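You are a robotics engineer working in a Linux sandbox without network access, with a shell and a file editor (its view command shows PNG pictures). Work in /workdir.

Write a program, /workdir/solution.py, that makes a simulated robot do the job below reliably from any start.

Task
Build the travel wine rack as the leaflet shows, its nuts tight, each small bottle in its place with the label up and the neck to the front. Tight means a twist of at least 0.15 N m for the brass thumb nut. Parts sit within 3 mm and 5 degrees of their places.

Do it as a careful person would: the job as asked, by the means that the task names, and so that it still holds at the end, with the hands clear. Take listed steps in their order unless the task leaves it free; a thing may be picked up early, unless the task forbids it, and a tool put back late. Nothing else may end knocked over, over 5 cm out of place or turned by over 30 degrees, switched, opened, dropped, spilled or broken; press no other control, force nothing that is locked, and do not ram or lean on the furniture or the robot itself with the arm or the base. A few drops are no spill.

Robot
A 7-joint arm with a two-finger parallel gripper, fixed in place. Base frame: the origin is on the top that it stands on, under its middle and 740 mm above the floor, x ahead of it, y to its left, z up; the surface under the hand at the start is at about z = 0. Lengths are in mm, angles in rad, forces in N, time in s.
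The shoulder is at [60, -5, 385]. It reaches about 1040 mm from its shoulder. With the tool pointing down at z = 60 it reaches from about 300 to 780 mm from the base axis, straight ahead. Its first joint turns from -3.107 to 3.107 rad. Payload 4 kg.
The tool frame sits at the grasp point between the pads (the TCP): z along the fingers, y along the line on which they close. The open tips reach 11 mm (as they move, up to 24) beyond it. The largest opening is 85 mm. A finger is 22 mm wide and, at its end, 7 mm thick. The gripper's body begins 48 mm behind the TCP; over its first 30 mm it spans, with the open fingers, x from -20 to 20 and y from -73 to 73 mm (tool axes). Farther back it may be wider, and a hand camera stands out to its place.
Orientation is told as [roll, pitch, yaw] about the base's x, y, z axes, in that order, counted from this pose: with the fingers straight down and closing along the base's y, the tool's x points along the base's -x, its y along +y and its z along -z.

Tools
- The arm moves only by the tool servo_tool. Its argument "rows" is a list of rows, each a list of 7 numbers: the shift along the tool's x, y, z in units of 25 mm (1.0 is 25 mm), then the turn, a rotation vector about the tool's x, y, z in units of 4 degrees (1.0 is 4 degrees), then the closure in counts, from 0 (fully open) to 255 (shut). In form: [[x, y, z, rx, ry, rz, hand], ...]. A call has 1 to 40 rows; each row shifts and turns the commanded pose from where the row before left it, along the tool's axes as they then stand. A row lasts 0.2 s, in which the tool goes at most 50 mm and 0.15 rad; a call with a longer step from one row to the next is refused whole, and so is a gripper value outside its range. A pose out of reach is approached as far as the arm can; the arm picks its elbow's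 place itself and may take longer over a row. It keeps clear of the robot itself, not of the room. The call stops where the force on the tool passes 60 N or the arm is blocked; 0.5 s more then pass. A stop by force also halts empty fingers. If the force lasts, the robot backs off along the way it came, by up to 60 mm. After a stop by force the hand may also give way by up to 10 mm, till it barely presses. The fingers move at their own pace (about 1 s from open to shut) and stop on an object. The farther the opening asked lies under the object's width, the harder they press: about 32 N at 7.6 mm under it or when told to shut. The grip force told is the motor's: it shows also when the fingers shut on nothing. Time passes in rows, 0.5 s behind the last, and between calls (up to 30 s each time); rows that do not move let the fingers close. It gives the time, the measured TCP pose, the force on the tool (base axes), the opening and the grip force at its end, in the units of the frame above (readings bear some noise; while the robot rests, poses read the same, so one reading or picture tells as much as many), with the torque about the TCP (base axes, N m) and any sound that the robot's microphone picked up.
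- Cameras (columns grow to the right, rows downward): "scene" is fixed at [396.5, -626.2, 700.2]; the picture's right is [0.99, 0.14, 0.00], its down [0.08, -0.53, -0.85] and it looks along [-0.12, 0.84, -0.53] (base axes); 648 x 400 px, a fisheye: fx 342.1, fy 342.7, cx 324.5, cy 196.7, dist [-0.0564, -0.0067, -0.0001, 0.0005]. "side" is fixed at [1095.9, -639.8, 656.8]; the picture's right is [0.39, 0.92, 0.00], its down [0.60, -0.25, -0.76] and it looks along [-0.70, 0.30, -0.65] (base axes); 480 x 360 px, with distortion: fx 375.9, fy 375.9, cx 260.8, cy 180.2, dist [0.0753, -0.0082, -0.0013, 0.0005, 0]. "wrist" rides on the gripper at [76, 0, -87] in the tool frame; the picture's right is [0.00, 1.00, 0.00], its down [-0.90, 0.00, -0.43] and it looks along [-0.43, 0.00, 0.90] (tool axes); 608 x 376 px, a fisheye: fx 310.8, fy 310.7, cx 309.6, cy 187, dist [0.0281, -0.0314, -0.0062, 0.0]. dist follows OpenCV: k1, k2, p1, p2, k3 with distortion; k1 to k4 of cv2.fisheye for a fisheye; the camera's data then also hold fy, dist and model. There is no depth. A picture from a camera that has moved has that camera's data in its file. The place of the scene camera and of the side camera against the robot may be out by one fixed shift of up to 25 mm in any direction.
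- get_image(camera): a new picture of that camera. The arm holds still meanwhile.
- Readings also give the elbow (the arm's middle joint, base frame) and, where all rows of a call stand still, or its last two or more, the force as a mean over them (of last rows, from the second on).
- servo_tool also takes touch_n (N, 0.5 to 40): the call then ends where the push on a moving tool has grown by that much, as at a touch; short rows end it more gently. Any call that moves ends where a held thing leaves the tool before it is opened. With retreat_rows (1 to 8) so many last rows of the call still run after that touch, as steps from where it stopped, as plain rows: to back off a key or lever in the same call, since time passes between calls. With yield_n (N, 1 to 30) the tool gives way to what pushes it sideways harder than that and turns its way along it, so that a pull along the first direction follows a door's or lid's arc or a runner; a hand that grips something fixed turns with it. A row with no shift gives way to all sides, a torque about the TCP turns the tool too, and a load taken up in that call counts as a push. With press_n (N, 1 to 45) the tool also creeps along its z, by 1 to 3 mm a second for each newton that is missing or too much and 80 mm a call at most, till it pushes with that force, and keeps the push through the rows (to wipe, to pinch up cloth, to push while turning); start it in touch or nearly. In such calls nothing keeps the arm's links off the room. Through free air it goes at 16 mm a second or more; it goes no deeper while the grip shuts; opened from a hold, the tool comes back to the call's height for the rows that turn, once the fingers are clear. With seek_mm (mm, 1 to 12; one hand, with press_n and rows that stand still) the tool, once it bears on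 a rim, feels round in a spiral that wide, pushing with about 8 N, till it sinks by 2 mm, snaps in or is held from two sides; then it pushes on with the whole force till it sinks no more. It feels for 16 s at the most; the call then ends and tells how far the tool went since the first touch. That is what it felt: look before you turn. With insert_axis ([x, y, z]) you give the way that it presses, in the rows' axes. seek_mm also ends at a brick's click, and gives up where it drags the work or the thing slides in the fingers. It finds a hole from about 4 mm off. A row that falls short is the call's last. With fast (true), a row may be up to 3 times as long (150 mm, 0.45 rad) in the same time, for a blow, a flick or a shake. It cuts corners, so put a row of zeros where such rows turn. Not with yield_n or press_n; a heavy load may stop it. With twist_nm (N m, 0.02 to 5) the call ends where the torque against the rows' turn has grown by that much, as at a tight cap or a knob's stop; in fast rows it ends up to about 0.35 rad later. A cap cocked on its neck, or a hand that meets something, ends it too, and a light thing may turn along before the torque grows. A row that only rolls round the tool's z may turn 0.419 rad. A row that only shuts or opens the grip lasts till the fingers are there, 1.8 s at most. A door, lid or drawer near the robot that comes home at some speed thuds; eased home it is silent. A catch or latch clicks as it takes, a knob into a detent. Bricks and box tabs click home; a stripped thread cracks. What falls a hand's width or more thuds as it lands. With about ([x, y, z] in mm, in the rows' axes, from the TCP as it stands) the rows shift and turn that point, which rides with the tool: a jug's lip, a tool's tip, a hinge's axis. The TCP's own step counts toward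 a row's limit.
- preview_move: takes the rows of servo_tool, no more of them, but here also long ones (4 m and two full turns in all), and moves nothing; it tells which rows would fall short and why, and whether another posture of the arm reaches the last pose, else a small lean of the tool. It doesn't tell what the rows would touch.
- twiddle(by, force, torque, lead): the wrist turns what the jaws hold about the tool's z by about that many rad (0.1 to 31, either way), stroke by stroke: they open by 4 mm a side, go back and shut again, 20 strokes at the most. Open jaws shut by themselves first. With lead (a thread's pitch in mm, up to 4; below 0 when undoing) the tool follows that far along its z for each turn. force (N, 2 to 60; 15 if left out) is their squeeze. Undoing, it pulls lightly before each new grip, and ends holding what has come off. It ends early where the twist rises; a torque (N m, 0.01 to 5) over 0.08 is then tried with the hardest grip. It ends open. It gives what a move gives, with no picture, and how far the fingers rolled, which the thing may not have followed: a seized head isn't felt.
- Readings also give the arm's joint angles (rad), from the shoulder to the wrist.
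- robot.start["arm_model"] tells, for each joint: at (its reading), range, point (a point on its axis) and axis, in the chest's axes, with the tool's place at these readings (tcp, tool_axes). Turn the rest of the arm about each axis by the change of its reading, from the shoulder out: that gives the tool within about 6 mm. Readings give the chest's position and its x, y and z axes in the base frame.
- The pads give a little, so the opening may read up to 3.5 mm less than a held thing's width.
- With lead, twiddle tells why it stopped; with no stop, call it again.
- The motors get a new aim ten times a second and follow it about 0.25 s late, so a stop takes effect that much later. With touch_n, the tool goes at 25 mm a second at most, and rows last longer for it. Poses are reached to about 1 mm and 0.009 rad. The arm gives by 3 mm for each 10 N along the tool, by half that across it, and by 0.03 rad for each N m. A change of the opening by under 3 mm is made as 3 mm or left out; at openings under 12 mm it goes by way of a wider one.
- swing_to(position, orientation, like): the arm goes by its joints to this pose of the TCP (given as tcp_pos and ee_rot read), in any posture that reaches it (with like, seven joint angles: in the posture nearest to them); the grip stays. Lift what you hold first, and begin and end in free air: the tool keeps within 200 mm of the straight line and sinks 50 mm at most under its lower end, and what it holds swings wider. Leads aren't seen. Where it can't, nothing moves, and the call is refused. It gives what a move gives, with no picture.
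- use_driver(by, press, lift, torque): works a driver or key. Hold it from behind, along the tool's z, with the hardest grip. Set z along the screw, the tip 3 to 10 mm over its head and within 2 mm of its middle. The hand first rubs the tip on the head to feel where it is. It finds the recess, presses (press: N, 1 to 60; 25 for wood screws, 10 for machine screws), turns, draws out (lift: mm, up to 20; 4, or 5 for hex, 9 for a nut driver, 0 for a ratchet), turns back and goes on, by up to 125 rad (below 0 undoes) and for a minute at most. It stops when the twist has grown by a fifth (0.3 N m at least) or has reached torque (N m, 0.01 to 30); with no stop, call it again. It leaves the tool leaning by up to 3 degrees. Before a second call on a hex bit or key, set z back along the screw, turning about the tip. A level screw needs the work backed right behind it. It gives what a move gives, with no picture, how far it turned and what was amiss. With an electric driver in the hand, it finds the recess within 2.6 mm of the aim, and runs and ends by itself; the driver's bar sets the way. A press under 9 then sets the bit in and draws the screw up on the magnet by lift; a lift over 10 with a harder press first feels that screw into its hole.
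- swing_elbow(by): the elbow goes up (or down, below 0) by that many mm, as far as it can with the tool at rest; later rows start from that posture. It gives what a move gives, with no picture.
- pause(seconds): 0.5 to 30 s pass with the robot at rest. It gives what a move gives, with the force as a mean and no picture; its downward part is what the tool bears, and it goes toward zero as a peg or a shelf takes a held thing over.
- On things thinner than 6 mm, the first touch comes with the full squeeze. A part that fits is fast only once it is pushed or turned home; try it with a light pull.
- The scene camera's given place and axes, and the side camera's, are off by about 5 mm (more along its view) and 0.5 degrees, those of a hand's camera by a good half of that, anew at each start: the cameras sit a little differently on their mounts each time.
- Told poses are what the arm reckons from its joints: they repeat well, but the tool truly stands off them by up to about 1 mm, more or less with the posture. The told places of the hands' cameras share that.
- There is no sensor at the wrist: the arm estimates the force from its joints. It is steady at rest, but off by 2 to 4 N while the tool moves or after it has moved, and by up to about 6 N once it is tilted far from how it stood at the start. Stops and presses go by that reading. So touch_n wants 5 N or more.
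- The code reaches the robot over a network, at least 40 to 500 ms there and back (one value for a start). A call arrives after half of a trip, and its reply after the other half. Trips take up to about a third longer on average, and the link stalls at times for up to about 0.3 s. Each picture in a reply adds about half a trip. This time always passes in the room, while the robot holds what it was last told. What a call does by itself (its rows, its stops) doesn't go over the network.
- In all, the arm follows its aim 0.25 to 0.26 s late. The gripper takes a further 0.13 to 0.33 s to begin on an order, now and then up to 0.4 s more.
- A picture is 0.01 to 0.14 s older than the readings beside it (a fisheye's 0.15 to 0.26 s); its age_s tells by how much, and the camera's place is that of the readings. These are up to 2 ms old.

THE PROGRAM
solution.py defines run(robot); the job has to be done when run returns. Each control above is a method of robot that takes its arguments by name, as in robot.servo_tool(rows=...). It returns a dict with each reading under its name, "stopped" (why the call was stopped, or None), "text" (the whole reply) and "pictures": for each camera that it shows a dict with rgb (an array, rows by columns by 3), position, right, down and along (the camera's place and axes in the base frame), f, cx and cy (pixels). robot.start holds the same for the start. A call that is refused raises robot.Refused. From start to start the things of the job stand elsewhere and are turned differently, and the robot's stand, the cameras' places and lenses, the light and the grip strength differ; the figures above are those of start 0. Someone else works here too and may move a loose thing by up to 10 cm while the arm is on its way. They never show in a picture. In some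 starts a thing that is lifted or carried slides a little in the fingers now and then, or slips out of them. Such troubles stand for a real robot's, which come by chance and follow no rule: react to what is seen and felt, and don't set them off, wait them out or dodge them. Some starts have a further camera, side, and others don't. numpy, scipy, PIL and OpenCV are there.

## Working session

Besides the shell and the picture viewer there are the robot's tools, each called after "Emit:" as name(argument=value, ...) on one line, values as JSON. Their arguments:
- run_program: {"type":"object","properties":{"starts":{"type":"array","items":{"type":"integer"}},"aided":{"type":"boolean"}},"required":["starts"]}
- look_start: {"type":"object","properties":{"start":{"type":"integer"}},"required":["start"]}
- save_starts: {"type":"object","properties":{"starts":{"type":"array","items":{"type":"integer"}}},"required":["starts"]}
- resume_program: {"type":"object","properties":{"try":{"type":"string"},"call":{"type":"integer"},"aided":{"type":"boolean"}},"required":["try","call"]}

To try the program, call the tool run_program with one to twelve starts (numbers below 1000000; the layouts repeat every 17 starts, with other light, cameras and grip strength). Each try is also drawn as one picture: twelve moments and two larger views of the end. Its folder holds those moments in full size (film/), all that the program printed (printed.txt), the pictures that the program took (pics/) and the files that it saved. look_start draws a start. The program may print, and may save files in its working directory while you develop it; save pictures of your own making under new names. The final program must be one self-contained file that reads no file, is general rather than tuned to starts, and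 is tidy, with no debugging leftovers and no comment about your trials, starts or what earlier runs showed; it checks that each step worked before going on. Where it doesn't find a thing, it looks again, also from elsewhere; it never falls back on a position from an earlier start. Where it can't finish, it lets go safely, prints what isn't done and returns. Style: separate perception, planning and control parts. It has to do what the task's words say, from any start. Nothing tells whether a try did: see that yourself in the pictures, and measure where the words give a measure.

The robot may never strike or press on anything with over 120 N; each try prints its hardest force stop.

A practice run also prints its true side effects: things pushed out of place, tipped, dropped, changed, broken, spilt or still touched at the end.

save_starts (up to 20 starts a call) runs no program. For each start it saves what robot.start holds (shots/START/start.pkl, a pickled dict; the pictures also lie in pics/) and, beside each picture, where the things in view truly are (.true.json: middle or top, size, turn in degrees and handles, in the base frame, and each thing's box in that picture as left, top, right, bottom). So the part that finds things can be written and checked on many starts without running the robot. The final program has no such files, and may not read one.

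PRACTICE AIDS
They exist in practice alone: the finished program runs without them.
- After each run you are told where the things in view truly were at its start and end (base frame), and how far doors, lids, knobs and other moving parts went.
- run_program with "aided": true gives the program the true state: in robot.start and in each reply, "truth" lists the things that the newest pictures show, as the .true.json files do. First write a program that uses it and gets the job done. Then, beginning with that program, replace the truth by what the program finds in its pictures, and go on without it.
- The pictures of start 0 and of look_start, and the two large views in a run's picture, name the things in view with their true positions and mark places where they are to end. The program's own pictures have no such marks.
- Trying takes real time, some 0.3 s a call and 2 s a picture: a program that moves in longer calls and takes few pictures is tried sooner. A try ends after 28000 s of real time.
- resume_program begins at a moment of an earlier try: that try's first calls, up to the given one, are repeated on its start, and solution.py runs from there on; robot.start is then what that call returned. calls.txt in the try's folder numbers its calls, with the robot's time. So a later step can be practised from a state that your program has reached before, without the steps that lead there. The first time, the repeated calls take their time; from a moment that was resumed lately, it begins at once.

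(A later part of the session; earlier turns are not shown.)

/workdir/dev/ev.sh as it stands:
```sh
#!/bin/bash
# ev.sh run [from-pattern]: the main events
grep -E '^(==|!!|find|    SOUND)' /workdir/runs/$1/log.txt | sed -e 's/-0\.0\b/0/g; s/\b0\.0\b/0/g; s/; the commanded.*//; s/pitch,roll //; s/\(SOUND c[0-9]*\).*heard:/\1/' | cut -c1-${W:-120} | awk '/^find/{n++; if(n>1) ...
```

View /workdir/v/m.png

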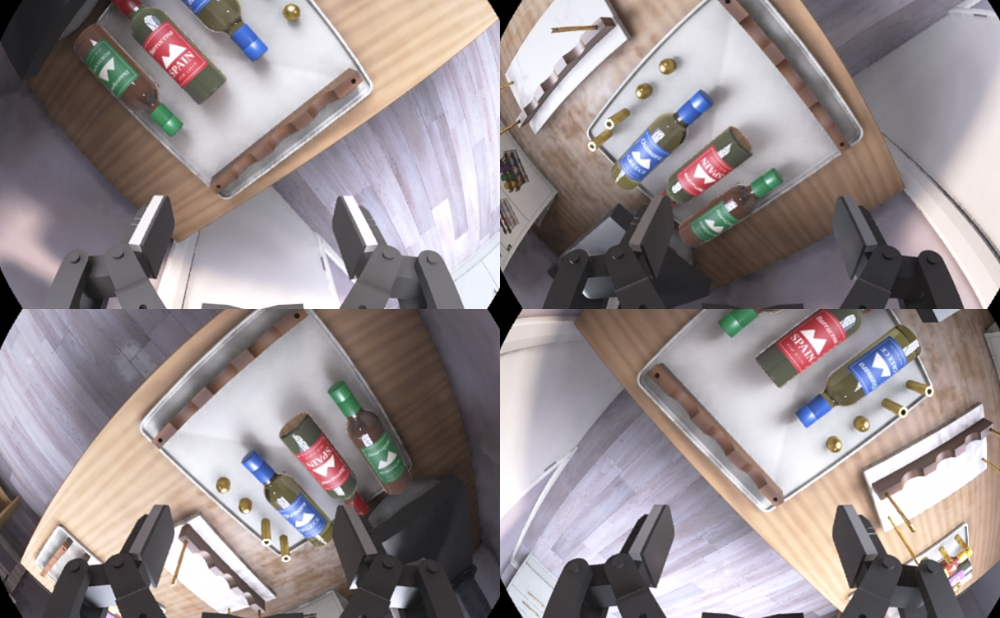

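Emit:
run_program(starts=[200,201,202,203,204,205,206,207,208,209,210,211])

```text
start 200: the program ran to its end; ended at 2387 s after 874 calls; force stops 0; side effects: none; picture: runs/027_start200/film.png
truly, at the start (base frame, mm): marble rack base middle [376.0, -167.0, 68.0], turned 83.0 degrees; small green-labelled bottle middle [-2.0, -242.0, 30.0], turned -177.0 degrees; small red-labelled bottle middle [72.0, -234.0, 30.0], turned 3.0 degrees; small blue-labelled bottle middle [146.0, -234.0, 30.0], turned -177.0 degrees; walnut rail middle [107.0, -371.0, 20.0], turned 3.0 degrees; brass spacer middle [208.0, -159.0, 31.0], turned 3.0 degrees; walnut rail middle [110.0, -425.0, 20.0], turned 3.0 degrees; brass spacer middle [211.0, -209.0, 31.0], turned 3.0 degrees; small white-labelled bottle middle [833.0, -220.0, 30.0], turned 0.0 degrees; small purple-labelled bottle middle [759.0, -224.0, 30.0], turned 180.0 degrees; small yellow-labelled bottle middle [685.0, -220.0, 30.0], turned 0.0 degrees; walnut rail middle [731.0, -359.0, 20.0], turned 0.0 degrees; brass spacer middle [619.0, -152.0, 31.0], turned 0.0 degrees; walnut rail middle [731.0, -413.0, 20.0], turned 0.0 degrees; brass spacer middle [619.0, -202.0, 31.0], turned 0.0 degrees; brass thumb nut middle [213.0, -259.0, 16.0], turned 3.0 degrees
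truly, at the end (base frame, mm): marble rack base middle [375.0, -167.0, 68.0], turned 83.0 degrees; small green-labelled bottle middle [414.0, -172.0, 141.0], turned -97.0 degrees; small red-labelled bottle middle [404.0, -239.0, 59.0], turned -98.0 degrees; small blue-labelled bottle middle [421.0, -105.0, 59.0], turned -98.0 degrees; walnut rail middle [415.0, -172.0, 31.0], turned -97.0 degrees; brass spacer middle [350.0, -45.0, 72.0], turned 41.0 degrees; walnut rail middle [336.0, -162.0, 31.0], turned -97.0 degrees; brass spacer middle [429.0, -55.0, 72.0], turned 61.0 degrees; small white-labelled bottle middle [413.0, -172.0, 59.0], turned -98.0 degrees; small purple-labelled bottle middle [421.0, -104.0, 141.0], turned -97.0 degrees; small yellow-labelled bottle middle [405.0, -239.0, 141.0], turned -97.0 degrees; walnut rail middle [335.0, -162.0, 113.0], turned 83.0 degrees; brass spacer middle [400.0, -289.0, 72.0], turned -60.0 degrees; walnut rail middle [415.0, -172.0, 113.0], turned 83.0 degrees; brass spacer middle [321.0, -279.0, 72.0], turned -59.0 degrees; brass thumb nut middle [350.0, -45.0, 139.0], turned 51.0 degrees
The rack is built.

start 201: the program ran to its end; ended at 1296 s after 640 calls; force stops 0; side effects: none; picture: runs/027_start201/film.png
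truly, at the start (base frame, mm): marble rack base middle [452.0, -214.0, 68.0], turned -74.0 degrees; small green-labelled bottle middle [27.0, -258.0, 30.0], turned 172.0 degrees; small red-labelled bottle middle [100.0, -265.0, 30.0], turned -8.0 degrees; small blue-labelled bottle middle [173.0, -279.0, 30.0], turned 172.0 degrees; walnut rail middle [108.0, -406.0, 20.0], turned -8.0 degrees; brass spacer middle [249.0, -218.0, 31.0], turned -8.0 degrees; walnut rail middle [100.0, -460.0, 20.0], turned -8.0 degrees; brass spacer middle [242.0, -267.0, 31.0], turned -8.0 degrees; small white-labelled bottle middle [883.0, -270.0, 30.0], turned 0.0 degrees; small purple-labelled bottle middle [809.0, -274.0, 30.0], turned -180.0 degrees; small yellow-labelled bottle middle [735.0, -270.0, 30.0], turned 0.0 degrees; walnut rail middle [781.0, -409.0, 20.0], turned 0.0 degrees; brass spacer middle [669.0, -202.0, 31.0], turned 0.0 degrees; walnut rail middle [781.0, -463.0, 20.0], turned 0.0 degrees; brass spacer middle [669.0, -252.0, 31.0], turned 0.0 degrees; brass thumb nut middle [234.0, -317.0, 16.0], turned -8.0 degrees
truly, at the end (base frame, mm): marble rack base middle [452.0, -214.0, 68.0], turned -74.0 degrees; small green-labelled bottle middle [27.0, -258.0, 30.0], turned 172.0 degrees; small red-labelled bottle middle [398.0, -159.0, 59.0], turned 106.0 degrees; small blue-labelled bottle middle [435.0, -290.0, 59.0], turned 106.0 degrees; walnut rail middle [414.0, -225.0, 31.0], turned -74.0 degrees; brass spacer middle [446.0, -339.0, 72.0], turned -24.0 degrees; walnut rail middle [491.0, -203.0, 31.0], turned -74.0 degrees; brass spacer middle [459.0, -90.0, 72.0], turned -4.0 degrees; small white-labelled bottle middle [418.0, -224.0, 59.0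], turned 106.0 degrees; small purple-labelled bottle middle [175.0, -272.0, 30.0], turned -8.0 degrees; small yellow-labelled bottle middle [101.0, -266.0, 30.0], turned -8.0 degrees; walnut rail middle [781.0, -409.0, 20.0], turned 0.0 degrees; brass spacer middle [190.0, -474.0, 12.0], turned -84.0 degrees; walnut rail middle [781.0, -463.0, 20.0], turned 0.0 degrees; brass spacer middle [382.0, -111.0, 72.0], turned -35.0 degrees; brass thumb nut middle [234.0, -317.0, 16.0], turned -8.0 degrees
Trying again: stopped in row 4: the held thing left the tool; the commanded pose is now the measured one.
Trying again: the spacer has slipped.
Trying again: the fallen spacer is not where it was.
Trying again: stopped in row 10: the arm was blocked (upper arm on something outside); the commanded pose is now the measured one.
Trying again: stopped in row 12: the arm was blocked; the commanded pose is now the measured one.
Trying again: stopped in row 12: the arm was blocked; the commanded pose is now the measured one.
Trying again: stopped in row 2: the arm was blocked; the commanded pose is now the measured one.
Stopped: stopped in row 2: the arm was blocked; the commanded pose is now the measured one. Not done: four spacers, two upper rails, four nuts, the upper bottles.

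start 202: the program ran to its end; ended at 2509 s after 947 calls; force stops 0; side effects: none; picture: runs/027_start202/film.png
truly, at the start (base frame, mm): marble rack base middle [458.0, -245.0, 68.0], turned -146.0 degrees; small green-labelled bottle middle [16.0, -277.0, 30.0], turned -178.0 degrees; small red-labelled bottle middle [90.0, -271.0, 30.0], turned 2.0 degrees; small blue-labelled bottle middle [164.0, -272.0, 30.0], turned -178.0 degrees; walnut rail middle [122.0, -409.0, 20.0], turned 2.0 degrees; brass spacer middle [227.0, -198.0, 31.0], turned 2.0 degrees; walnut rail middle [124.0, -463.0, 20.0], turned 2.0 degrees; brass spacer middle [229.0, -248.0, 31.0], turned 2.0 degrees; small white-labelled bottle middle [883.0, -270.0, 30.0], turned 0.0 degrees; small purple-labelled bottle middle [809.0, -274.0, 30.0], turned 180.0 degrees; small yellow-labelled bottle middle [735.0, -270.0, 30.0], turned 0.0 degrees; walnut rail middle [781.0, -409.0, 20.0], turned 0.0 degrees; brass spacer middle [669.0, -202.0, 31.0], turned 0.0 degrees; walnut rail middle [781.0, -463.0, 20.0], turned 0.0 degrees; brass spacer middle [669.0, -252.0, 31.0], turned 0.0 degrees; brass thumb nut middle [231.0, -298.0, 16.0], turned 2.0 degrees
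truly, at the end (base frame, mm): marble rack base middle [458.0, -245.0, 68.0], turned -146.0 degrees; small green-labelled bottle middle [437.0, -214.0, 141.0], turned 34.0 degrees; small red-labelled bottle middle [494.0, -177.0, 59.0], turned 34.0 degrees; small blue-labelled bottle middle [382.0, -253.0, 59.0], turned 34.0 degrees; walnut rail middle [436.0, -212.0, 31.0], turned 34.0 degrees; brass spacer middle [384.0, -345.0, 72.0], turned -9.0 degrees; walnut rail middle [481.0, -279.0, 31.0], turned 34.0 degrees; brass spacer middle [338.0, -279.0, 72.0], turned 12.0 degrees; small white-labelled bottle middle [438.0, -215.0, 59.0], turned 34.0 degrees; small purple-labelled bottle middle [382.0, -254.0, 141.0], turned 34.0 degrees; small yellow-labelled bottle middle [494.0, -177.0, 141.0], turned 35.0 degrees; walnut rail middle [481.0, -279.0, 113.0], turned -146.0 degrees; brass spacer middle [534.0, -146.0, 72.0], turned 42.0 degrees; walnut rail middle [436.0, -212.0, 113.0], turned -146.0 degrees; brass spacer middle [579.0, -212.0, 72.0], turned 41.0 degrees; brass thumb nut middle [384.0, -345.0, 139.0], turned -169.0 degrees
The rack is built.

start 203: the program ran to its end; ended at 2516 s after 1039 calls; force stops 0; side effects: none; picture: runs/027_start203/film.png
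truly, at the start (base frame, mm): marble rack base middle [405.0, -237.0, 68.0], turned -75.0 degrees; small green-labelled bottle middle [-5.0, -293.0, 30.0], turned -177.0 degrees; small red-labelled bottle middle [69.0, -285.0, 30.0], turned 3.0 degrees; small blue-labelled bottle middle [143.0, -285.0, 30.0], turned -177.0 degrees; walnut rail middle [104.0, -422.0, 20.0], turned 3.0 degrees; brass spacer middle [205.0, -210.0, 31.0], turned 3.0 degrees; walnut rail middle [107.0, -476.0, 20.0], turned 3.0 degrees; brass spacer middle [208.0, -260.0, 31.0], turned 3.0 degrees; small white-labelled bottle middle [833.0, -270.0, 30.0], turned 0.0 degrees; small purple-labelled bottle middle [759.0, -274.0, 30.0], turned 180.0 degrees; small yellow-labelled bottle middle [685.0, -270.0, 30.0], turned 0.0 degrees; walnut rail middle [731.0, -409.0, 20.0], turned 0.0 degrees; brass spacer middle [619.0, -202.0, 31.0], turned 0.0 degrees; walnut rail middle [731.0, -463.0, 20.0], turned 0.0 degrees; brass spacer middle [619.0, -252.0, 31.0], turned 0.0 degrees; brass thumb nut middle [210.0, -310.0, 16.0], turned 3.0 degrees
truly, at the end (base frame, mm): marble rack base middle [405.0, -237.0, 68.0], turned -75.0 degrees; small green-labelled bottle middle [369.0, -247.0, 141.0], turned 105.0 degrees; small red-labelled bottle middle [351.0, -181.0, 59.0], turned 105.0 degrees; small blue-labelled bottle middle [388.0, -312.0, 59.0], turned 105.0 degrees; walnut rail middle [367.0, -247.0, 31.0], turned -75.0 degrees; brass spacer middle [474.0, -341.0, 72.0], turned 7.0 degrees; walnut rail middle [444.0, -227.0, 31.0], turned -75.0 degrees; brass spacer middle [398.0, -361.0, 72.0], turned 6.0 degrees; small white-labelled bottle middle [370.0, -247.0, 59.0], turned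 105.0 degrees; small purple-labelled bottle middle [388.0, -312.0, 141.0], turned 105.0 degrees; small yellow-labelled bottle middle [352.0, -181.0, 141.0], turned 105.0 degrees; walnut rail middle [444.0, -226.0, 113.0], turned 105.0 degrees; brass spacer middle [337.0, -134.0, 72.0], turned -38.0 degrees; walnut rail middle [367.0, -247.0, 113.0], turned 105.0 degrees; brass spacer middle [413.0, -113.0, 72.0], turned -36.0 degrees; brass thumb nut middle [475.0, -340.0, 139.0], turned -114.0 degrees
Trying again: a part is not in its place.
Trying again: the spacer has slipped.
Trying again: the nut is not where it was.
Trying again: stopped in row 4: the held thing left the tool; the commanded pose is now the measured one.
The rack is built.

start 204: the program ran to its end; ended at 2361 s after 994 calls; force stops 0; side effects: none; picture: runs/027_start204/film.png
truly, at the start (base frame, mm): marble rack base middle [358.0, -259.0, 68.0], turned -151.0 degrees; small green-labelled bottle middle [-63.0, -290.0, 30.0], turned -179.0 degrees; small red-labelled bottle middle [11.0, -285.0, 30.0], turned 1.0 degrees; small blue-labelled bottle middle [85.0, -288.0, 30.0], turned -179.0 degrees; walnut rail middle [41.0, -424.0, 20.0], turned 1.0 degrees; brass spacer middle [151.0, -216.0, 31.0], turned 1.0 degrees; walnut rail middle [42.0, -478.0, 20.0], turned 1.0 degrees; brass spacer middle [151.0, -266.0, 31.0], turned 1.0 degrees; small white-labelled bottle middle [783.0, -270.0, 30.0], turned 0.0 degrees; small purple-labelled bottle middle [709.0, -274.0, 30.0], turned -180.0 degrees; small yellow-labelled bottle middle [635.0, -270.0, 30.0], turned 0.0 degrees; walnut rail middle [681.0, -409.0, 20.0], turned 0.0 degrees; brass spacer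 middle [569.0, -202.0, 31.0], turned 0.0 degrees; walnut rail middle [681.0, -463.0, 20.0], turned 0.0 degrees; brass spacer middle [569.0, -252.0, 31.0], turned 0.0 degrees; brass thumb nut middle [152.0, -316.0, 16.0], turned 1.0 degrees
truly, at the end (base frame, mm): marble rack base middle [357.0, -259.0, 68.0], turned -151.0 degrees; small green-labelled bottle middle [340.0, -227.0, 141.0], turned 29.0 degrees; small red-labelled bottle middle [400.0, -195.0, 59.0], turned 29.0 degrees; small blue-labelled bottle middle [280.0, -258.0, 59.0], turned 29.0 degrees; walnut rail middle [339.0, -224.0, 31.0], turned -151.0 degrees; brass spacer middle [273.0, -351.0, 72.0], turned 7.0 degrees; walnut rail middle [377.0, -295.0, 31.0], turned -151.0 degrees; brass spacer middle [235.0, -282.0, 72.0], turned 7.0 degrees; small white-labelled bottle middle [341.0, -228.0, 59.0], turned 29.0 degrees; small purple-labelled bottle middle [280.0, -260.0, 141.0], turned 29.0 degrees; small yellow-labelled bottle middle [399.0, -194.0, 141.0], turned 29.0 degrees; walnut rail middle [377.0, -295.0, 113.0], turned -151.0 degrees; brass spacer middle [480.0, -238.0, 72.0], turned 36.0 degrees; walnut rail middle [338.0, -225.0, 113.0], turned -151.0 degrees; brass spacer middle [441.0, -167.0, 72.0], turned 36.0 degrees; brass thumb nut middle [273.0, -352.0, 139.0], turned -15.0 degrees
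Trying again: the nut is not where it was.
Trying again: stopped in row 4: the held thing left the tool; the commanded pose is now the measured one.
The rack is built.

start 205: the program ran to its end; ended at 2245 s after 869 calls; force stops 0; side effects: none; picture: runs/027_start205/film.png
truly, at the start (base frame, mm): marble rack base middle [413.0, -226.0, 68.0], turned 74.0 degrees; small green-labelled bottle middle [-15.0, -271.0, 30.0], turned 177.0 degrees; small red-labelled bottle middle [60.0, -271.0, 30.0], turned -3.0 degrees; small blue-labelled bottle middle [133.0, -280.0, 30.0], turned 177.0 degrees; walnut rail middle [79.0, -412.0, 20.0], turned -3.0 degrees; brass spacer middle [203.0, -212.0, 31.0], turned -3.0 degrees; walnut rail middle [76.0, -466.0, 20.0], turned -3.0 degrees; brass spacer middle [200.0, -262.0, 31.0], turned -3.0 degrees; small white-labelled bottle middle [833.0, -270.0, 30.0], turned 0.0 degrees; small purple-labelled bottle middle [759.0, -274.0, 30.0], turned 180.0 degrees; small yellow-labelled bottle middle [685.0, -270.0, 30.0], turned 0.0 degrees; walnut rail middle [731.0, -409.0, 20.0], turned 0.0 degrees; brass spacer middle [619.0, -202.0, 31.0], turned 0.0 degrees; walnut rail middle [731.0, -463.0, 20.0], turned 0.0 degrees; brass spacer middle [619.0, -252.0, 31.0], turned 0.0 degrees; brass thumb nut middle [197.0, -312.0, 16.0], turned -3.0 degrees
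truly, at the end (base frame, mm): marble rack base middle [413.0, -226.0, 68.0], turned 74.0 degrees; small green-labelled bottle middle [449.0, -236.0, 141.0], turned -106.0 degrees; small red-labelled bottle middle [430.0, -302.0, 59.0], turned -106.0 degrees; small blue-labelled bottle middle [468.0, -172.0, 59.0], turned -106.0 degrees; walnut rail middle [451.0, -237.0, 31.0], turned -106.0 degrees; brass spacer middle [407.0, -102.0, 72.0], turned 49.0 degrees; walnut rail middle [374.0, -215.0, 31.0], turned -106.0 degrees; brass spacer middle [484.0, -125.0, 72.0], turned 50.0 degrees; small white-labelled bottle middle [449.0, -237.0, 59.0], turned -106.0 degrees; small purple-labelled bottle middle [468.0, -171.0, 141.0], turned -106.0 degrees; small yellow-labelled bottle middle [431.0, -302.0, 141.0], turned -106.0 degrees; walnut rail middle [374.0, -215.0, 113.0], turned 74.0 degrees; brass spacer middle [418.0, -351.0, 72.0], turned -66.0 degrees; walnut rail middle [451.0, -237.0, 113.0], turned 74.0 degrees; brass spacer middle [341.0, -329.0, 72.0], turned -66.0 degrees; brass thumb nut middle [407.0, -102.0, 139.0], turned -113.0 degrees
The rack is built.

start 206: the program ran to its end; ended at 2113 s after 785 calls; force stops 0; side effects: none; picture: runs/027_start206/film.png
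truly, at the start (base frame, mm): marble rack base middle [428.0, -220.0, 68.0], turned 88.0 degrees; small green-labelled bottle middle [-83.0, -279.0, 30.0], turned 178.0 degrees; small red-labelled bottle middle [-8.0, -277.0, 30.0], turned -2.0 degrees; small blue-labelled bottle middle [65.0, -283.0, 30.0], turned 178.0 degrees; walnut rail middle [16.0, -417.0, 20.0], turned -2.0 degrees; brass spacer middle [133.0, -213.0, 31.0], turned -2.0 degrees; walnut rail middle [14.0, -471.0, 20.0], turned -2.0 degrees; brass spacer middle [132.0, -263.0, 31.0], turned -2.0 degrees; small white-labelled bottle middle [783.0, -270.0, 30.0], turned 0.0 degrees; small purple-labelled bottle middle [709.0, -274.0, 30.0], turned 180.0 degrees; small yellow-labelled bottle middle [635.0, -270.0, 30.0], turned 0.0 degrees; walnut rail middle [681.0, -409.0, 20.0], turned 0.0 degrees; brass spacer middle [569.0, -202.0, 31.0], turned 0.0 degrees; walnut rail middle [681.0, -463.0, 20.0], turned 0.0 degrees; brass spacer middle [569.0, -252.0, 31.0], turned 0.0 degrees; brass thumb nut middle [131.0, -313.0, 16.0], turned -2.0 degrees
truly, at the end (base frame, mm): marble rack base middle [428.0, -220.0, 68.0], turned 88.0 degrees; small green-labelled bottle middle [-83.0, -279.0, 30.0], turned 178.0 degrees; small red-labelled bottle middle [461.0, -289.0, 59.0], turned -92.0 degrees; small blue-labelled bottle middle [468.0, -153.0, 59.0], turned -92.0 degrees; walnut rail middle [468.0, -221.0, 31.0], turned 88.0 degrees; brass spacer middle [392.0, -101.0, 72.0], turned 67.0 degrees; walnut rail middle [388.0, -219.0, 31.0], turned 88.0 degrees; brass spacer middle [471.0, -104.0, 72.0], turned 69.0 degrees; small white-labelled bottle middle [466.0, -221.0, 59.0], turned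 -92.0 degrees; small purple-labelled bottle middle [709.0, -274.0, 30.0], turned 180.0 degrees; small yellow-labelled bottle middle [637.0, -270.0, 30.0], turned 0.0 degrees; walnut rail middle [388.0, -219.0, 113.0], turned 88.0 degrees; brass spacer middle [384.0, -336.0, 72.0], turned -122.0 degrees; walnut rail middle [468.0, -221.0, 113.0], turned 88.0 degrees; brass spacer middle [464.0, -339.0, 72.0], turned -3.0 degrees; brass thumb nut middle [471.0, -103.0, 139.0], turned 28.0 degrees
Trying again: stopped in row 4: the held thing left the tool; the commanded pose is now the measured one.
Trying again: stopped in row 5: the held thing left the tool; the commanded pose is now the measured one.
Trying again: no nut can be brought to its place.
Trying again: no nut can be brought to its place.
Trying again: no nut can be brought to its place.
Trying again: no nut can be brought to its place.
Trying again: no nut can be brought to its place.
Stopped: no nut can be brought to its place. Not done: four nuts, the upper bottles.

start 207: the program ran to its end; ended at 2293 s after 924 calls; force stops 0; side effects: none; picture: runs/027_start207/film.png
truly, at the start (base frame, mm): marble rack base middle [462.0, -195.0, 68.0], turned 4.0 degrees; small green-labelled bottle middle [35.0, -290.0, 30.0], turned -175.0 degrees; small red-labelled bottle middle [108.0, -279.0, 30.0], turned 5.0 degrees; small blue-labelled bottle middle [182.0, -276.0, 30.0], turned -175.0 degrees; walnut rail middle [149.0, -415.0, 20.0], turned 5.0 degrees; brass spacer middle [241.0, -198.0, 31.0], turned 5.0 degrees; walnut rail middle [154.0, -468.0, 20.0], turned 5.0 degrees; brass spacer middle [246.0, -248.0, 31.0], turned 5.0 degrees; small white-labelled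 bottle middle [886.0, -265.0, 30.0], turned 0.0 degrees; small purple-labelled bottle middle [811.0, -269.0, 30.0], turned 180.0 degrees; small yellow-labelled bottle middle [738.0, -264.0, 30.0], turned 0.0 degrees; walnut rail middle [783.0, -404.0, 20.0], turned 0.0 degrees; brass spacer middle [672.0, -196.0, 31.0], turned 0.0 degrees; walnut rail middle [782.0, -458.0, 20.0], turned 0.0 degrees; brass spacer middle [672.0, -246.0, 31.0], turned 0.0 degrees; brass thumb nut middle [251.0, -297.0, 16.0], turned 5.0 degrees
truly, at the end (base frame, mm): marble rack base middle [462.0, -194.0, 68.0], turned 4.0 degrees; small green-labelled bottle middle [465.0, -233.0, 141.0], turned -176.0 degrees; small red-labelled bottle middle [397.0, -237.0, 59.0], turned -176.0 degrees; small blue-labelled bottle middle [533.0, -227.0, 59.0], turned -176.0 degrees; walnut rail middle [465.0, -234.0, 31.0], turned 4.0 degrees; brass spacer middle [577.0, -145.0, 72.0], turned 41.0 degrees; walnut rail middle [459.0, -154.0, 31.0], turned 4.0 degrees; brass spacer middle [583.0, -224.0, 72.0], turned 55.0 degrees; small white-labelled bottle middle [465.0, -231.0, 59.0], turned -176.0 degrees; small purple-labelled bottle middle [532.0, -225.0, 141.0], turned -175.0 degrees; small yellow-labelled bottle middle [397.0, -237.0, 141.0], turned -176.0 degrees; walnut rail middle [459.0, -155.0, 113.0], turned 4.0 degrees; brass spacer middle [347.0, -243.0, 72.0], turned 9.0 degrees; walnut rail middle [465.0, -234.0, 113.0], turned -175.0 degrees; brass spacer middle [342.0, -163.0, 72.0], turned 9.0 degrees; brass thumb nut middle [576.0, -145.0, 139.0], turned 10.0 degrees
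The rack is built.

start 208: the program ran to its end; ended at 2700 s after 1354 calls; force stops 0; side effects: none; picture: runs/027_start208/film.png
truly, at the start (base frame, mm): marble rack base middle [353.0, 113.0, 68.0], turned 45.0 degrees; small green-labelled bottle middle [118.0, -278.0, 30.0], turned -132.0 degrees; small red-labelled bottle middle [165.0, -221.0, 30.0], turned 48.0 degrees; small blue-labelled bottle middle [218.0, -169.0, 30.0], turned -132.0 degrees; walnut rail middle [286.0, -294.0, 20.0], turned 48.0 degrees; brass spacer middle [209.0, -72.0, 31.0], turned 48.0 degrees; walnut rail middle [326.0, -331.0, 20.0], turned 48.0 degrees; brass spacer middle [246.0, -106.0, 31.0], turned 48.0 degrees; small white-labelled bottle middle [709.0, 328.0, 30.0], turned 45.0 degrees; small purple-labelled bottle middle [660.0, 272.0, 30.0], turned -135.0 degrees; small yellow-labelled bottle middle [604.0, 223.0, 30.0], turned 45.0 degrees; walnut rail middle [735.0, 157.0, 20.0], turned 45.0 degrees; brass spacer middle [510.0, 224.0, 31.0], turned 45.0 degrees; walnut rail middle [774.0, 119.0, 20.0], turned 45.0 degrees; brass spacer middle [545.0, 189.0, 31.0], turned 45.0 degrees; brass thumb nut middle [283.0, -139.0, 16.0], turned 48.0 degrees
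truly, at the end (base frame, mm): marble rack base middle [353.0, 113.0, 68.0], turned 45.0 degrees; small green-labelled bottle middle [380.0, 87.0, 141.0], turned -135.0 degrees; small red-labelled bottle middle [331.0, 39.0, 59.0], turned -135.0 degrees; small blue-labelled bottle middle [428.0, 135.0, 59.0], turned -135.0 degrees; walnut rail middle [381.0, 86.0, 113.0], turned -135.0 degrees; brass spacer middle [407.0, 226.0, 72.0], turned 106.0 degrees; walnut rail middle [325.0, 142.0, 113.0], turned -135.0 degrees; brass spacer middle [464.0, 169.0, 72.0], turned 98.0 degrees; small white-labelled bottle middle [380.0, 87.0, 59.0], turned -135.0 degrees; small purple-labelled bottle middle [428.0, 135.0, 141.0], turned -135.0 degrees; small yellow-labelled bottle middle [332.0, 38.0, 141.0], turned -135.0 degrees; walnut rail middle [324.0, 142.0, 31.0], turned 45.0 degrees; brass spacer middle [297.0, 3.0, 72.0], turned 39.0 degrees; walnut rail middle [381.0, 86.0, 31.0], turned -135.0 degrees; brass spacer middle [241.0, 59.0, 72.0], turned 39.0 degrees; brass thumb nut middle [407.0, 225.0, 139.0], turned -157.0 degrees
The rack is built.

start 209: the program ran to its end; ended at 2522 s after 957 calls; force stops 0; side effects: none; picture: runs/027_start209/film.png
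truly, at the start (base frame, mm): marble rack base middle [456.0, -217.0, 68.0], turned -28.0 degrees; small green-labelled bottle middle [26.0, -287.0, 30.0], turned 180.0 degrees; small red-labelled bottle middle [100.0, -284.0, 30.0], turned 0.0 degrees; small blue-labelled bottle middle [174.0, -288.0, 30.0], turned 180.0 degrees; walnut rail middle [127.0, -423.0, 20.0], turned 0.0 degrees; brass spacer middle [241.0, -217.0, 31.0], turned 0.0 degrees; walnut rail middle [127.0, -477.0, 20.0], turned 0.0 degrees; brass spacer middle [240.0, -267.0, 31.0], turned 0.0 degrees; small white-labelled bottle middle [883.0, -270.0, 30.0], turned 0.0 degrees; small purple-labelled bottle middle [809.0, -274.0, 30.0], turned -180.0 degrees; small yellow-labelled bottle middle [735.0, -270.0, 30.0], turned 0.0 degrees; walnut rail middle [781.0, -409.0, 20.0], turned 0.0 degrees; brass spacer middle [669.0, -202.0, 31.0], turned 0.0 degrees; walnut rail middle [781.0, -463.0, 20.0], turned 0.0 degrees; brass spacer middle [669.0, -252.0, 31.0], turned 0.0 degrees; brass thumb nut middle [240.0, -317.0, 16.0], turned 0.0 degrees
truly, at the end (base frame, mm): marble rack base middle [456.0, -217.0, 68.0], turned -28.0 degrees; small green-labelled bottle middle [437.0, -249.0, 141.0], turned 152.0 degrees; small red-labelled bottle middle [379.0, -217.0, 59.0], turned 152.0 degrees; small blue-labelled bottle middle [498.0, -282.0, 59.0], turned 152.0 degrees; walnut rail middle [438.0, -251.0, 31.0], turned -28.0 degrees; brass spacer middle [579.0, -237.0, 72.0], turned 32.0 degrees; walnut rail middle [475.0, -181.0, 31.0], turned -28.0 degrees; brass spacer middle [541.0, -307.0, 72.0], turned 26.0 degrees; small white-labelled bottle middle [439.0, -249.0, 59.0],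 turned 152.0 degrees; small purple-labelled bottle middle [498.0, -281.0, 141.0], turned 152.0 degrees; small yellow-labelled bottle middle [378.0, -216.0, 141.0], turned 152.0 degrees; walnut rail middle [474.0, -181.0, 113.0], turned -28.0 degrees; brass spacer middle [333.0, -196.0, 72.0], turned -21.0 degrees; walnut rail middle [436.0, -251.0, 113.0], turned -28.0 degrees; brass spacer middle [371.0, -125.0, 72.0], turned 11.0 degrees; brass thumb nut middle [541.0, -307.0, 139.0], turned -50.0 degrees
Trying again: the nut is not where it was.
The rack is built.

start 210: the program ran to its end; ended at 2691 s after 1252 calls; force stops 0; side effects: none; picture: runs/027_start210/film.png
truly, at the start (base frame, mm): marble rack base middle [382.0, -220.0, 68.0], turned -75.0 degrees; small green-labelled bottle middle [-19.0, -265.0, 30.0], turned 173.0 degrees; small red-labelled bottle middle [55.0, -270.0, 30.0], turned -7.0 degrees; small blue-labelled bottle middle [128.0, -283.0, 30.0], turned 173.0 degrees; walnut rail middle [66.0, -412.0, 20.0], turned -7.0 degrees; brass spacer middle [203.0, -220.0, 31.0], turned -7.0 degrees; walnut rail middle [59.0, -465.0, 20.0], turned -7.0 degrees; brass spacer middle [196.0, -270.0, 31.0], turned -7.0 degrees; small white-labelled bottle middle [833.0, -270.0, 30.0], turned 0.0 degrees; small purple-labelled bottle middle [759.0, -274.0, 30.0], turned 180.0 degrees; small yellow-labelled bottle middle [685.0, -270.0, 30.0], turned 0.0 degrees; walnut rail middle [731.0, -409.0, 20.0], turned 0.0 degrees; brass spacer middle [619.0, -202.0, 31.0], turned 0.0 degrees; walnut rail middle [731.0, -463.0, 20.0], turned 0.0 degrees; brass spacer middle [619.0, -252.0, 31.0], turned 0.0 degrees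; brass thumb nut middle [190.0, -320.0, 16.0], turned -7.0 degrees
truly, at the end (base frame, mm): marble rack base middle [382.0, -220.0, 68.0], turned -75.0 degrees; small green-labelled bottle middle [345.0, -230.0, 141.0], turned 105.0 degrees; small red-labelled bottle middle [329.0, -164.0, 59.0], turned 105.0 degrees; small blue-labelled bottle middle [364.0, -295.0, 59.0], turned 105.0 degrees; walnut rail middle [343.0, -231.0, 31.0], turned -75.0 degrees; brass spacer middle [453.0, -323.0, 72.0], turned 21.0 degrees; walnut rail middle [421.0, -209.0, 31.0], turned -75.0 degrees; brass spacer middle [376.0, -344.0, 72.0], turned -5.0 degrees; small white-labelled bottle middle [346.0, -230.0, 59.0], turned 105.0 degrees; small purple-labelled bottle middle [365.0, -295.0, 141.0], turned 105.0 degrees; small yellow-labelled bottle middle [329.0, -164.0, 141.0], turned 106.0 degrees; walnut rail middle [421.0, -209.0, 113.0], turned 105.0 degrees; brass spacer middle [312.0, -117.0, 72.0], turned -37.0 degrees; walnut rail middle [344.0, -231.0, 113.0], turned 105.0 degrees; brass spacer middle [390.0, -95.0, 72.0], turned -38.0 degrees; brass thumb nut middle [452.0, -323.0, 139.0], turned -93.0 degrees
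Trying again: a part is not in its place.
Trying again: a nut does not get tight.
The rack is built.

start 211: the program ran to its end; ended at 2594 s after 949 calls; force stops 0; side effects: none; picture: runs/027_start211/film.png
truly, at the start (base frame, mm): marble rack base middle [470.0, -250.0, 68.0], turned 52.0 degrees; small green-labelled bottle middle [48.0, -286.0, 30.0], turned -179.0 degrees; small red-labelled bottle middle [122.0, -281.0, 30.0], turned 1.0 degrees; small blue-labelled bottle middle [196.0, -284.0, 30.0], turned -179.0 degrees; walnut rail middle [152.0, -419.0, 20.0], turned 1.0 degrees; brass spacer middle [261.0, -211.0, 31.0], turned 1.0 degrees; walnut rail middle [153.0, -473.0, 20.0], turned 1.0 degrees; brass spacer middle [261.0, -261.0, 31.0], turned 1.0 degrees; small white-labelled bottle middle [883.0, -270.0, 30.0], turned 0.0 degrees; small purple-labelled bottle middle [809.0, -274.0, 30.0], turned 180.0 degrees; small yellow-labelled bottle middle [735.0, -270.0, 30.0], turned 0.0 degrees; walnut rail middle [781.0, -409.0, 20.0], turned 0.0 degrees; brass spacer middle [669.0, -202.0, 31.0], turned 0.0 degrees; walnut rail middle [781.0, -463.0, 20.0], turned 0.0 degrees; brass spacer middle [669.0, -252.0, 31.0], turned 0.0 degrees; brass thumb nut middle [262.0, -311.0, 16.0], turned 1.0 degrees
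truly, at the end (base frame, mm): marble rack base middle [470.0, -250.0, 68.0], turned 52.0 degrees; small green-labelled bottle middle [501.0, -274.0, 141.0], turned -128.0 degrees; small red-labelled bottle middle [457.0, -327.0, 59.0], turned -128.0 degrees; small blue-labelled bottle middle [542.0, -221.0, 59.0], turned -128.0 degrees; walnut rail middle [501.0, -275.0, 31.0], turned 52.0 degrees; brass spacer middle [511.0, -133.0, 72.0], turned 83.0 degrees; walnut rail middle [439.0, -226.0, 31.0], turned 52.0 degrees; brass spacer middle [575.0, -182.0, 72.0], turned 83.0 degrees; small white-labelled bottle middle [500.0, -274.0, 59.0], turned -128.0 degrees; small purple-labelled bottle middle [542.0, -220.0, 141.0], turned -128.0 degrees; small yellow-labelled bottle middle [458.0, -327.0, 141.0], turned -128.0 degrees; walnut rail middle [439.0, -226.0, 113.0], turned -128.0 degrees; brass spacer middle [429.0, -367.0, 72.0], turned -20.0 degrees; walnut rail middle [501.0, -274.0, 113.0], turned 52.0 degrees; brass spacer middle [366.0, -318.0, 72.0], turned -18.0 degrees; brass thumb nut middle [512.0, -133.0, 139.0], turned -160.0 degrees
The rack is built.
```

```bash
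cd /workdir; ls runs | tail -13; for s in 201 206; do echo "--- $s"; W=170 dev/ev.sh 027_start$s '!!' | head -40; done
```

```text
026_start1
027_start200
027_start201
027_start202
027_start203
027_start204
027_start205
027_start206
027_start207
027_start208
027_start209
027_start210
027_start211
--- 201
!! MISHAP c370 stopped in row 4: the held thing left the tool
find L86 [668 -202 97] missing  | fallen spacer [699 -215 13 0 -2 158] q0.86
find L90 [699 -215 13] missing  | fallen spacer [698 -214 13 0 -0 -22] q0.87 (x2)
== TAKE spacer [668.6 -251.8 5.0 0 0 165.0] to [-118.0 -40.0 46.0 0 0 -165.0] [0 0] c395
== TAKE spacer [241.9 -266.8 5.0 0 0 120.0] to [-118.0 40.0 46.0 0 0 -165.0] [0 0] c426
!! MISHAP c443 the spacer has slipped
find L105 [241 -267 5] missing  | fallen spacer [698 -214 13 0 -0 -22] q0.87
== TAKE spacer [241.4 -266.2 5.0 0 0 120.0] to [-118.0 40.0 46.0 0 0 -165.0] [0 0] c462
== TAKE spacer [248.7 -217.5 5.0 0 0 135.0] to [118.0 -40.0 46.0 0 0 -165.0] [0 0] c493
== TAKE fallen spacer [698.4 -213.7 13.3 0 0 158.2] to [176.8 -324.6 13.3 0 -0.1 -99.2] [0 0] c522
!! MISHAP c533 the fallen spacer is not where it was
find L122 [698 -214 13] missing  | fallen spacer [793 -203 12 0 -2 2] q0.83
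find L126 [793 -203 12] missing  | fallen spacer [793 -202 13 0 0 -178] q0.91 (x2)
== TAKE fallen spacer [793.3 -201.9 13.4 0 -0.1 1.7] to [176.8 -324.6 13.3 0 -0.1 -99.2] [10.0 0] c554
== TAKE fallen spacer [189.4 -473.0 12.3 0 0 -173.3] to [78.1 -411.7 32.1 129.8 -89.9 101.0] [40.0 0] c584
!! MISHAP c587 stopped in row 10: the arm was blocked (upper arm on something outside)
find L136 [189 -473 12] missing  | fallen spacer [190 -473 11 -0 0 7] q0.90
find L140 [190 -473 11] missing  | fallen spacer [190 -474 13 0 -0 6] q0.85 (x2)
== TAKE fallen spacer [190.3 -473.8 12.5 0 0.2 -173.6] to [78.1 -411.7 32.1 129.8 -89.9 101.0] [40.0 0] c613
!! MISHAP c615 stopped in row 12: the arm was blocked
find L144 [190 -474 13] missing  | fallen spacer [191 -473 11 0 0 7] q0.89
find L148 [191 -473 11] missing  | fallen spacer [190 -474 13 0 0 6] q0.87 (x2)
== TAKE fallen spacer [190.3 -473.8 12.6 0 -0.4 -173.7] to [78.1 -411.7 32.1 129.8 -89.9 101.0] [40.0 0] c636
!! MISHAP c638 stopped in row 12: the arm was blocked
!! MISHAP c639 stopped in row 2: the arm was blocked
--- 206
!! MISHAP c541 stopped in row 4: the held thing left the tool
find L120 [569 -352 230] missing  | fallen nut [600 -362 15 0 50 -114] q0.82
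find L124 [600 -362 15] missing  | fallen nut [600 -362 16 -0 48 -112] q0.80 (x2)
== TAKE nut [129.4 -362.6 5.0 0 0 15.0] to [-118.0 40.0 128.0 0 0 0] [0 0] c564
!! MISHAP c582 stopped in row 5: the held thing left the tool
find L131 [129 -362 72] missing  | fallen nut [600 -362 16 -0 48 -112] q0.80
== TAKE nut [125.5 -337.8 5.0 0 0 90.0] to [-118.0 40.0 128.0 0 0 0] [0 0] c595
== TIGHTEN [384.6 -336.3 132.7] lean 0.00 20 c622
== TAKE nut [130.7 -312.7 5.0 0 0 45.0] to [118.0 -40.0 128.0 0 0 0] [0 0] c664
== TIGHTEN [471.9 -103.7 132.9] lean 0.00 20 c693
!! MISHAP c733 no nut can be brought to its place
== INSPECT c735
!! MISHAP c748 no nut can be brought to its place
== INSPECT c748
!! MISHAP c760 no nut can be brought to its place
== INSPECT c760
!! MISHAP c772 no nut can be brought to its place
== INSPECT c772
!! MISHAP c784 no nut can be brought to its place
```

```bash
cd /workdir; sed -i 's/ -e .s\/ el\[0-9\]\* J .\*\\\] \[-0-9.\]\*\/\/.//' dev/lg.sh; cat dev/lg.sh; W=190 dev/lg.sh 027_start201 522 588; awk '/c58[4-9]|c61[3-6]/' runs/027_start201/log.txt | cut -c1-250 | tail -12
```

```text
#!/bin/bash
# lg.sh run from-call to-call
awk -v a=$2 -v b=$3 '{if(match($0,/ c[0-9]+/)){c=substr($0,RSTART+2,RLENGTH-2)+0} if(c>=a&&c<=b)print}' /workdir/runs/$1/log.txt | sed -e 's/ T \[[^]]*\]//' -e 's/ e \[[^]]*\]//' -e 's/-0\.0\b/0/g; s/\b0\.0\b/0/g; s/^ *//; s/\(SOUND c[0-9]*\).*heard:/\1/' | grep -v swing_elbow | cut -c1-${W:-130}
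== TAKE fallen spacer [698.4 -213.7 13.3 0 0 158.2] to [176.8 -324.6 13.3 0 -0.1 -99.2] pitch,roll [0 0] c522
L119  fallen spacer [-1.2 -0.4 0.1 0 0 -0.1] q0.96 flank1.0 foot0.8
L120  fallen spacer [0.8 0.5 0 0 0 0.1] q0.97 bore0.6 flank1.0 foot1.0 top1.0
>to c528 t1014 [698.3 -213.7 31.8] F [0.1 0.5 0.9] w 22.0 g0 el1 J [0.04 -0.04] -0.06 
land3 c532 t1022 [698.5 -214.0 31.9] F [0.6 -0.8 0.5] w 22.0 g0 el1 J [0.04 -0.04] -0.06 
L121  fallen spacer [-0.9 1.7 0 0 0 5.0] q0.02 bore0.0 flank0.0 foot0.1 top0.0
!! MISHAP c533 the fallen spacer is not where it was
grip23 c534 t1023 [698.5 -214.0 31.8] F [0.6 -0.7 0.4] w 22.0 g0 el1 J [0.04 -0.04] -0.06 
L125  nut [0.1 3.6 -0.2 0 0 0] q0.98 dome1.0 flank1.0 foot1.0
L125  nut [0.2 3.4 -0.1 0 0 0] q1.00 dome1.0 flank1.0 foot1.0
find L122 [698 -214 13] missing  | fallen spacer [793 -203 12 0 -2 2] q0.83
find L126 [793 -203 12] missing  | fallen spacer [793 -202 13 0 0 -178] q0.91
== TAKE fallen spacer [793.3 -201.9 13.4 0 -0.1 1.7] to [176.8 -324.6 13.3 0 -0.1 -99.2] pitch,roll [10.0 0] c554
L130  fallen spacer [0.4 -0.2 0 0 0 -0.2] q1.00 flank1.0 foot1.0
L131  fallen spacer [0 -0.2 0 0 0 0.3] q0.93 flank1.0 foot0.7
>to c561 t1104 [787.9 -202.4 33.3] F [-0.9 1.0 2.1] w 22.8 g0 el29 J [-0.22 0.27] 0.32 
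land4 c567 t1115 [787.2 -202.9 34.0] F [-0.1 0.3 -1.1] w 22.8 g0 el28 J [-0.22 0.27] 0.33 
L132  fallen spacer [-0.1 -0.2 0.1 0 0 0.2] q0.87 bore0.3 flank0.9 foot1.0 top1.0
grip0 c569 t1117 [787.2 -202.9 34.1] F [0.4 0.3 -1.3] w 14.0 g20 el28 J [-0.22 0.27] 0.33 
L133 HELD fallen spacer [1.3 -0.6 0.3 0 6.3 0] q0.91 flank1.0 foot0.8
L134 HELD fallen spacer [0 0 0.2 0 0.4 0.1] q0.91 flank1.0 foot0.8
>to c577 t1132 [199.5 -472.6 39.6] F [0.6 0.4 0.9] w 14.0 g21 el74 J [0.37 -1.86] -1.91 
z 20.5
L135 HELD fallen spacer [-0.6 -0.1 -1.8 0 2.4 0.1] q0.93 flank1.0 foot0.8
land1 c581 t1138 [199.8 -472.4 36.6] F [0.5 -0.9 1.5] w 14.0 g20 el82 J [0.40 -1.90] -1.94 
>to c582 t1140 [199.6 -472.5 36.6] F [-0.2 -1.5 1.5] w 14.0 g21 el82 J [0.40 -1.90] -1.94 r 4: touch
z 16.1
grip23 c583 t1141 [199.6 -472.4 36.6] F [0.1 -1.5 1.0] w 23.2 g0 el82 J [0.40 -1.90] -1.94 
== TAKE fallen spacer [189.4 -473.0 12.3 0 0 -173.3] to [78.1 -411.7 32.1 129.8 -89.9 101.0] pitch,roll [40.0 0] c584
> c587 t1150 [124.3 -486.5 250.9] F [-0.1 1.9 0.5] w 23.2 g0 el102 J [-0.59 0.96] 1.05 r 10: the arm was blocked (upper arm on something outside)
!! MISHAP c587 stopped in row 10: the arm was blocked (upper arm on something outside); the commanded pose is now the measured one
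== TAKE fallen spacer [189.4 -473.0 12.3 0.0 0.0 -173.3] to [78.1 -411.7 32.1 129.8 -89.9 101.0] pitch,roll [40.0 0.0] c584
    swing_elbow  c585 t1144 [209.9 -471.9 65.1] e [0.0 0.0 0.0 0.0 0.0 0.0] F [-0.1 0.3 0.3] T [0.10 0.15 0.08] w 23.2 g0 el63 J [0.33 -2.00] -1.96 
    > c587 t1150 [124.3 -486.5 250.9] e [0.0 0.0 0.0 0.0 0.0 0.0] F [-0.1 1.9 0.5] T [-0.17 0.19 -0.27] w 23.2 g0 el102 J [-0.59 0.96] 1.05 r 10: the arm was blocked (upper arm on something outside)
!! MISHAP c587 stopped in row 10: the arm was blocked (upper arm on something outside); the commanded pose is now the measured one
    swing_elbow  c588 t1152 [124.3 -486.5 251.0] e [0.0 0.0 0.0 0.0 0.0 0.0] F [0.4 1.5 0.7] T [0.01 0.15 -0.15] w 23.2 g0 el55 J [-0.31 1.14] 1.05 
== TAKE fallen spacer [190.3 -473.8 12.5 0.0 0.2 -173.6] to [78.1 -411.7 32.1 129.8 -89.9 101.0] pitch,roll [40.0 0.0] c613
    swing_elbow  c614 t1222 [190.7 -473.3 114.8] e [0.0 0.0 0.0 0.0 0.0 0.0] F [-0.1 0.9 -0.4] T [0.07 0.07 0.05] w 85.2 g0 el35 J [-0.15 2.20] 2.35 
    > c615 t1225 [92.2 -483.4 247.2] e [0.0 0.0 0.0 0.0 0.0 0.0] F [-0.2 0.8 -0.5] T [-0.10 -0.02 -0.33] w 23.2 g0 el50 J [-0.25 2.24] 2.03 r 12: the arm was blocked
!! MISHAP c615 stopped in row 12: the arm was blocked; the commanded pose is now the measured one
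```

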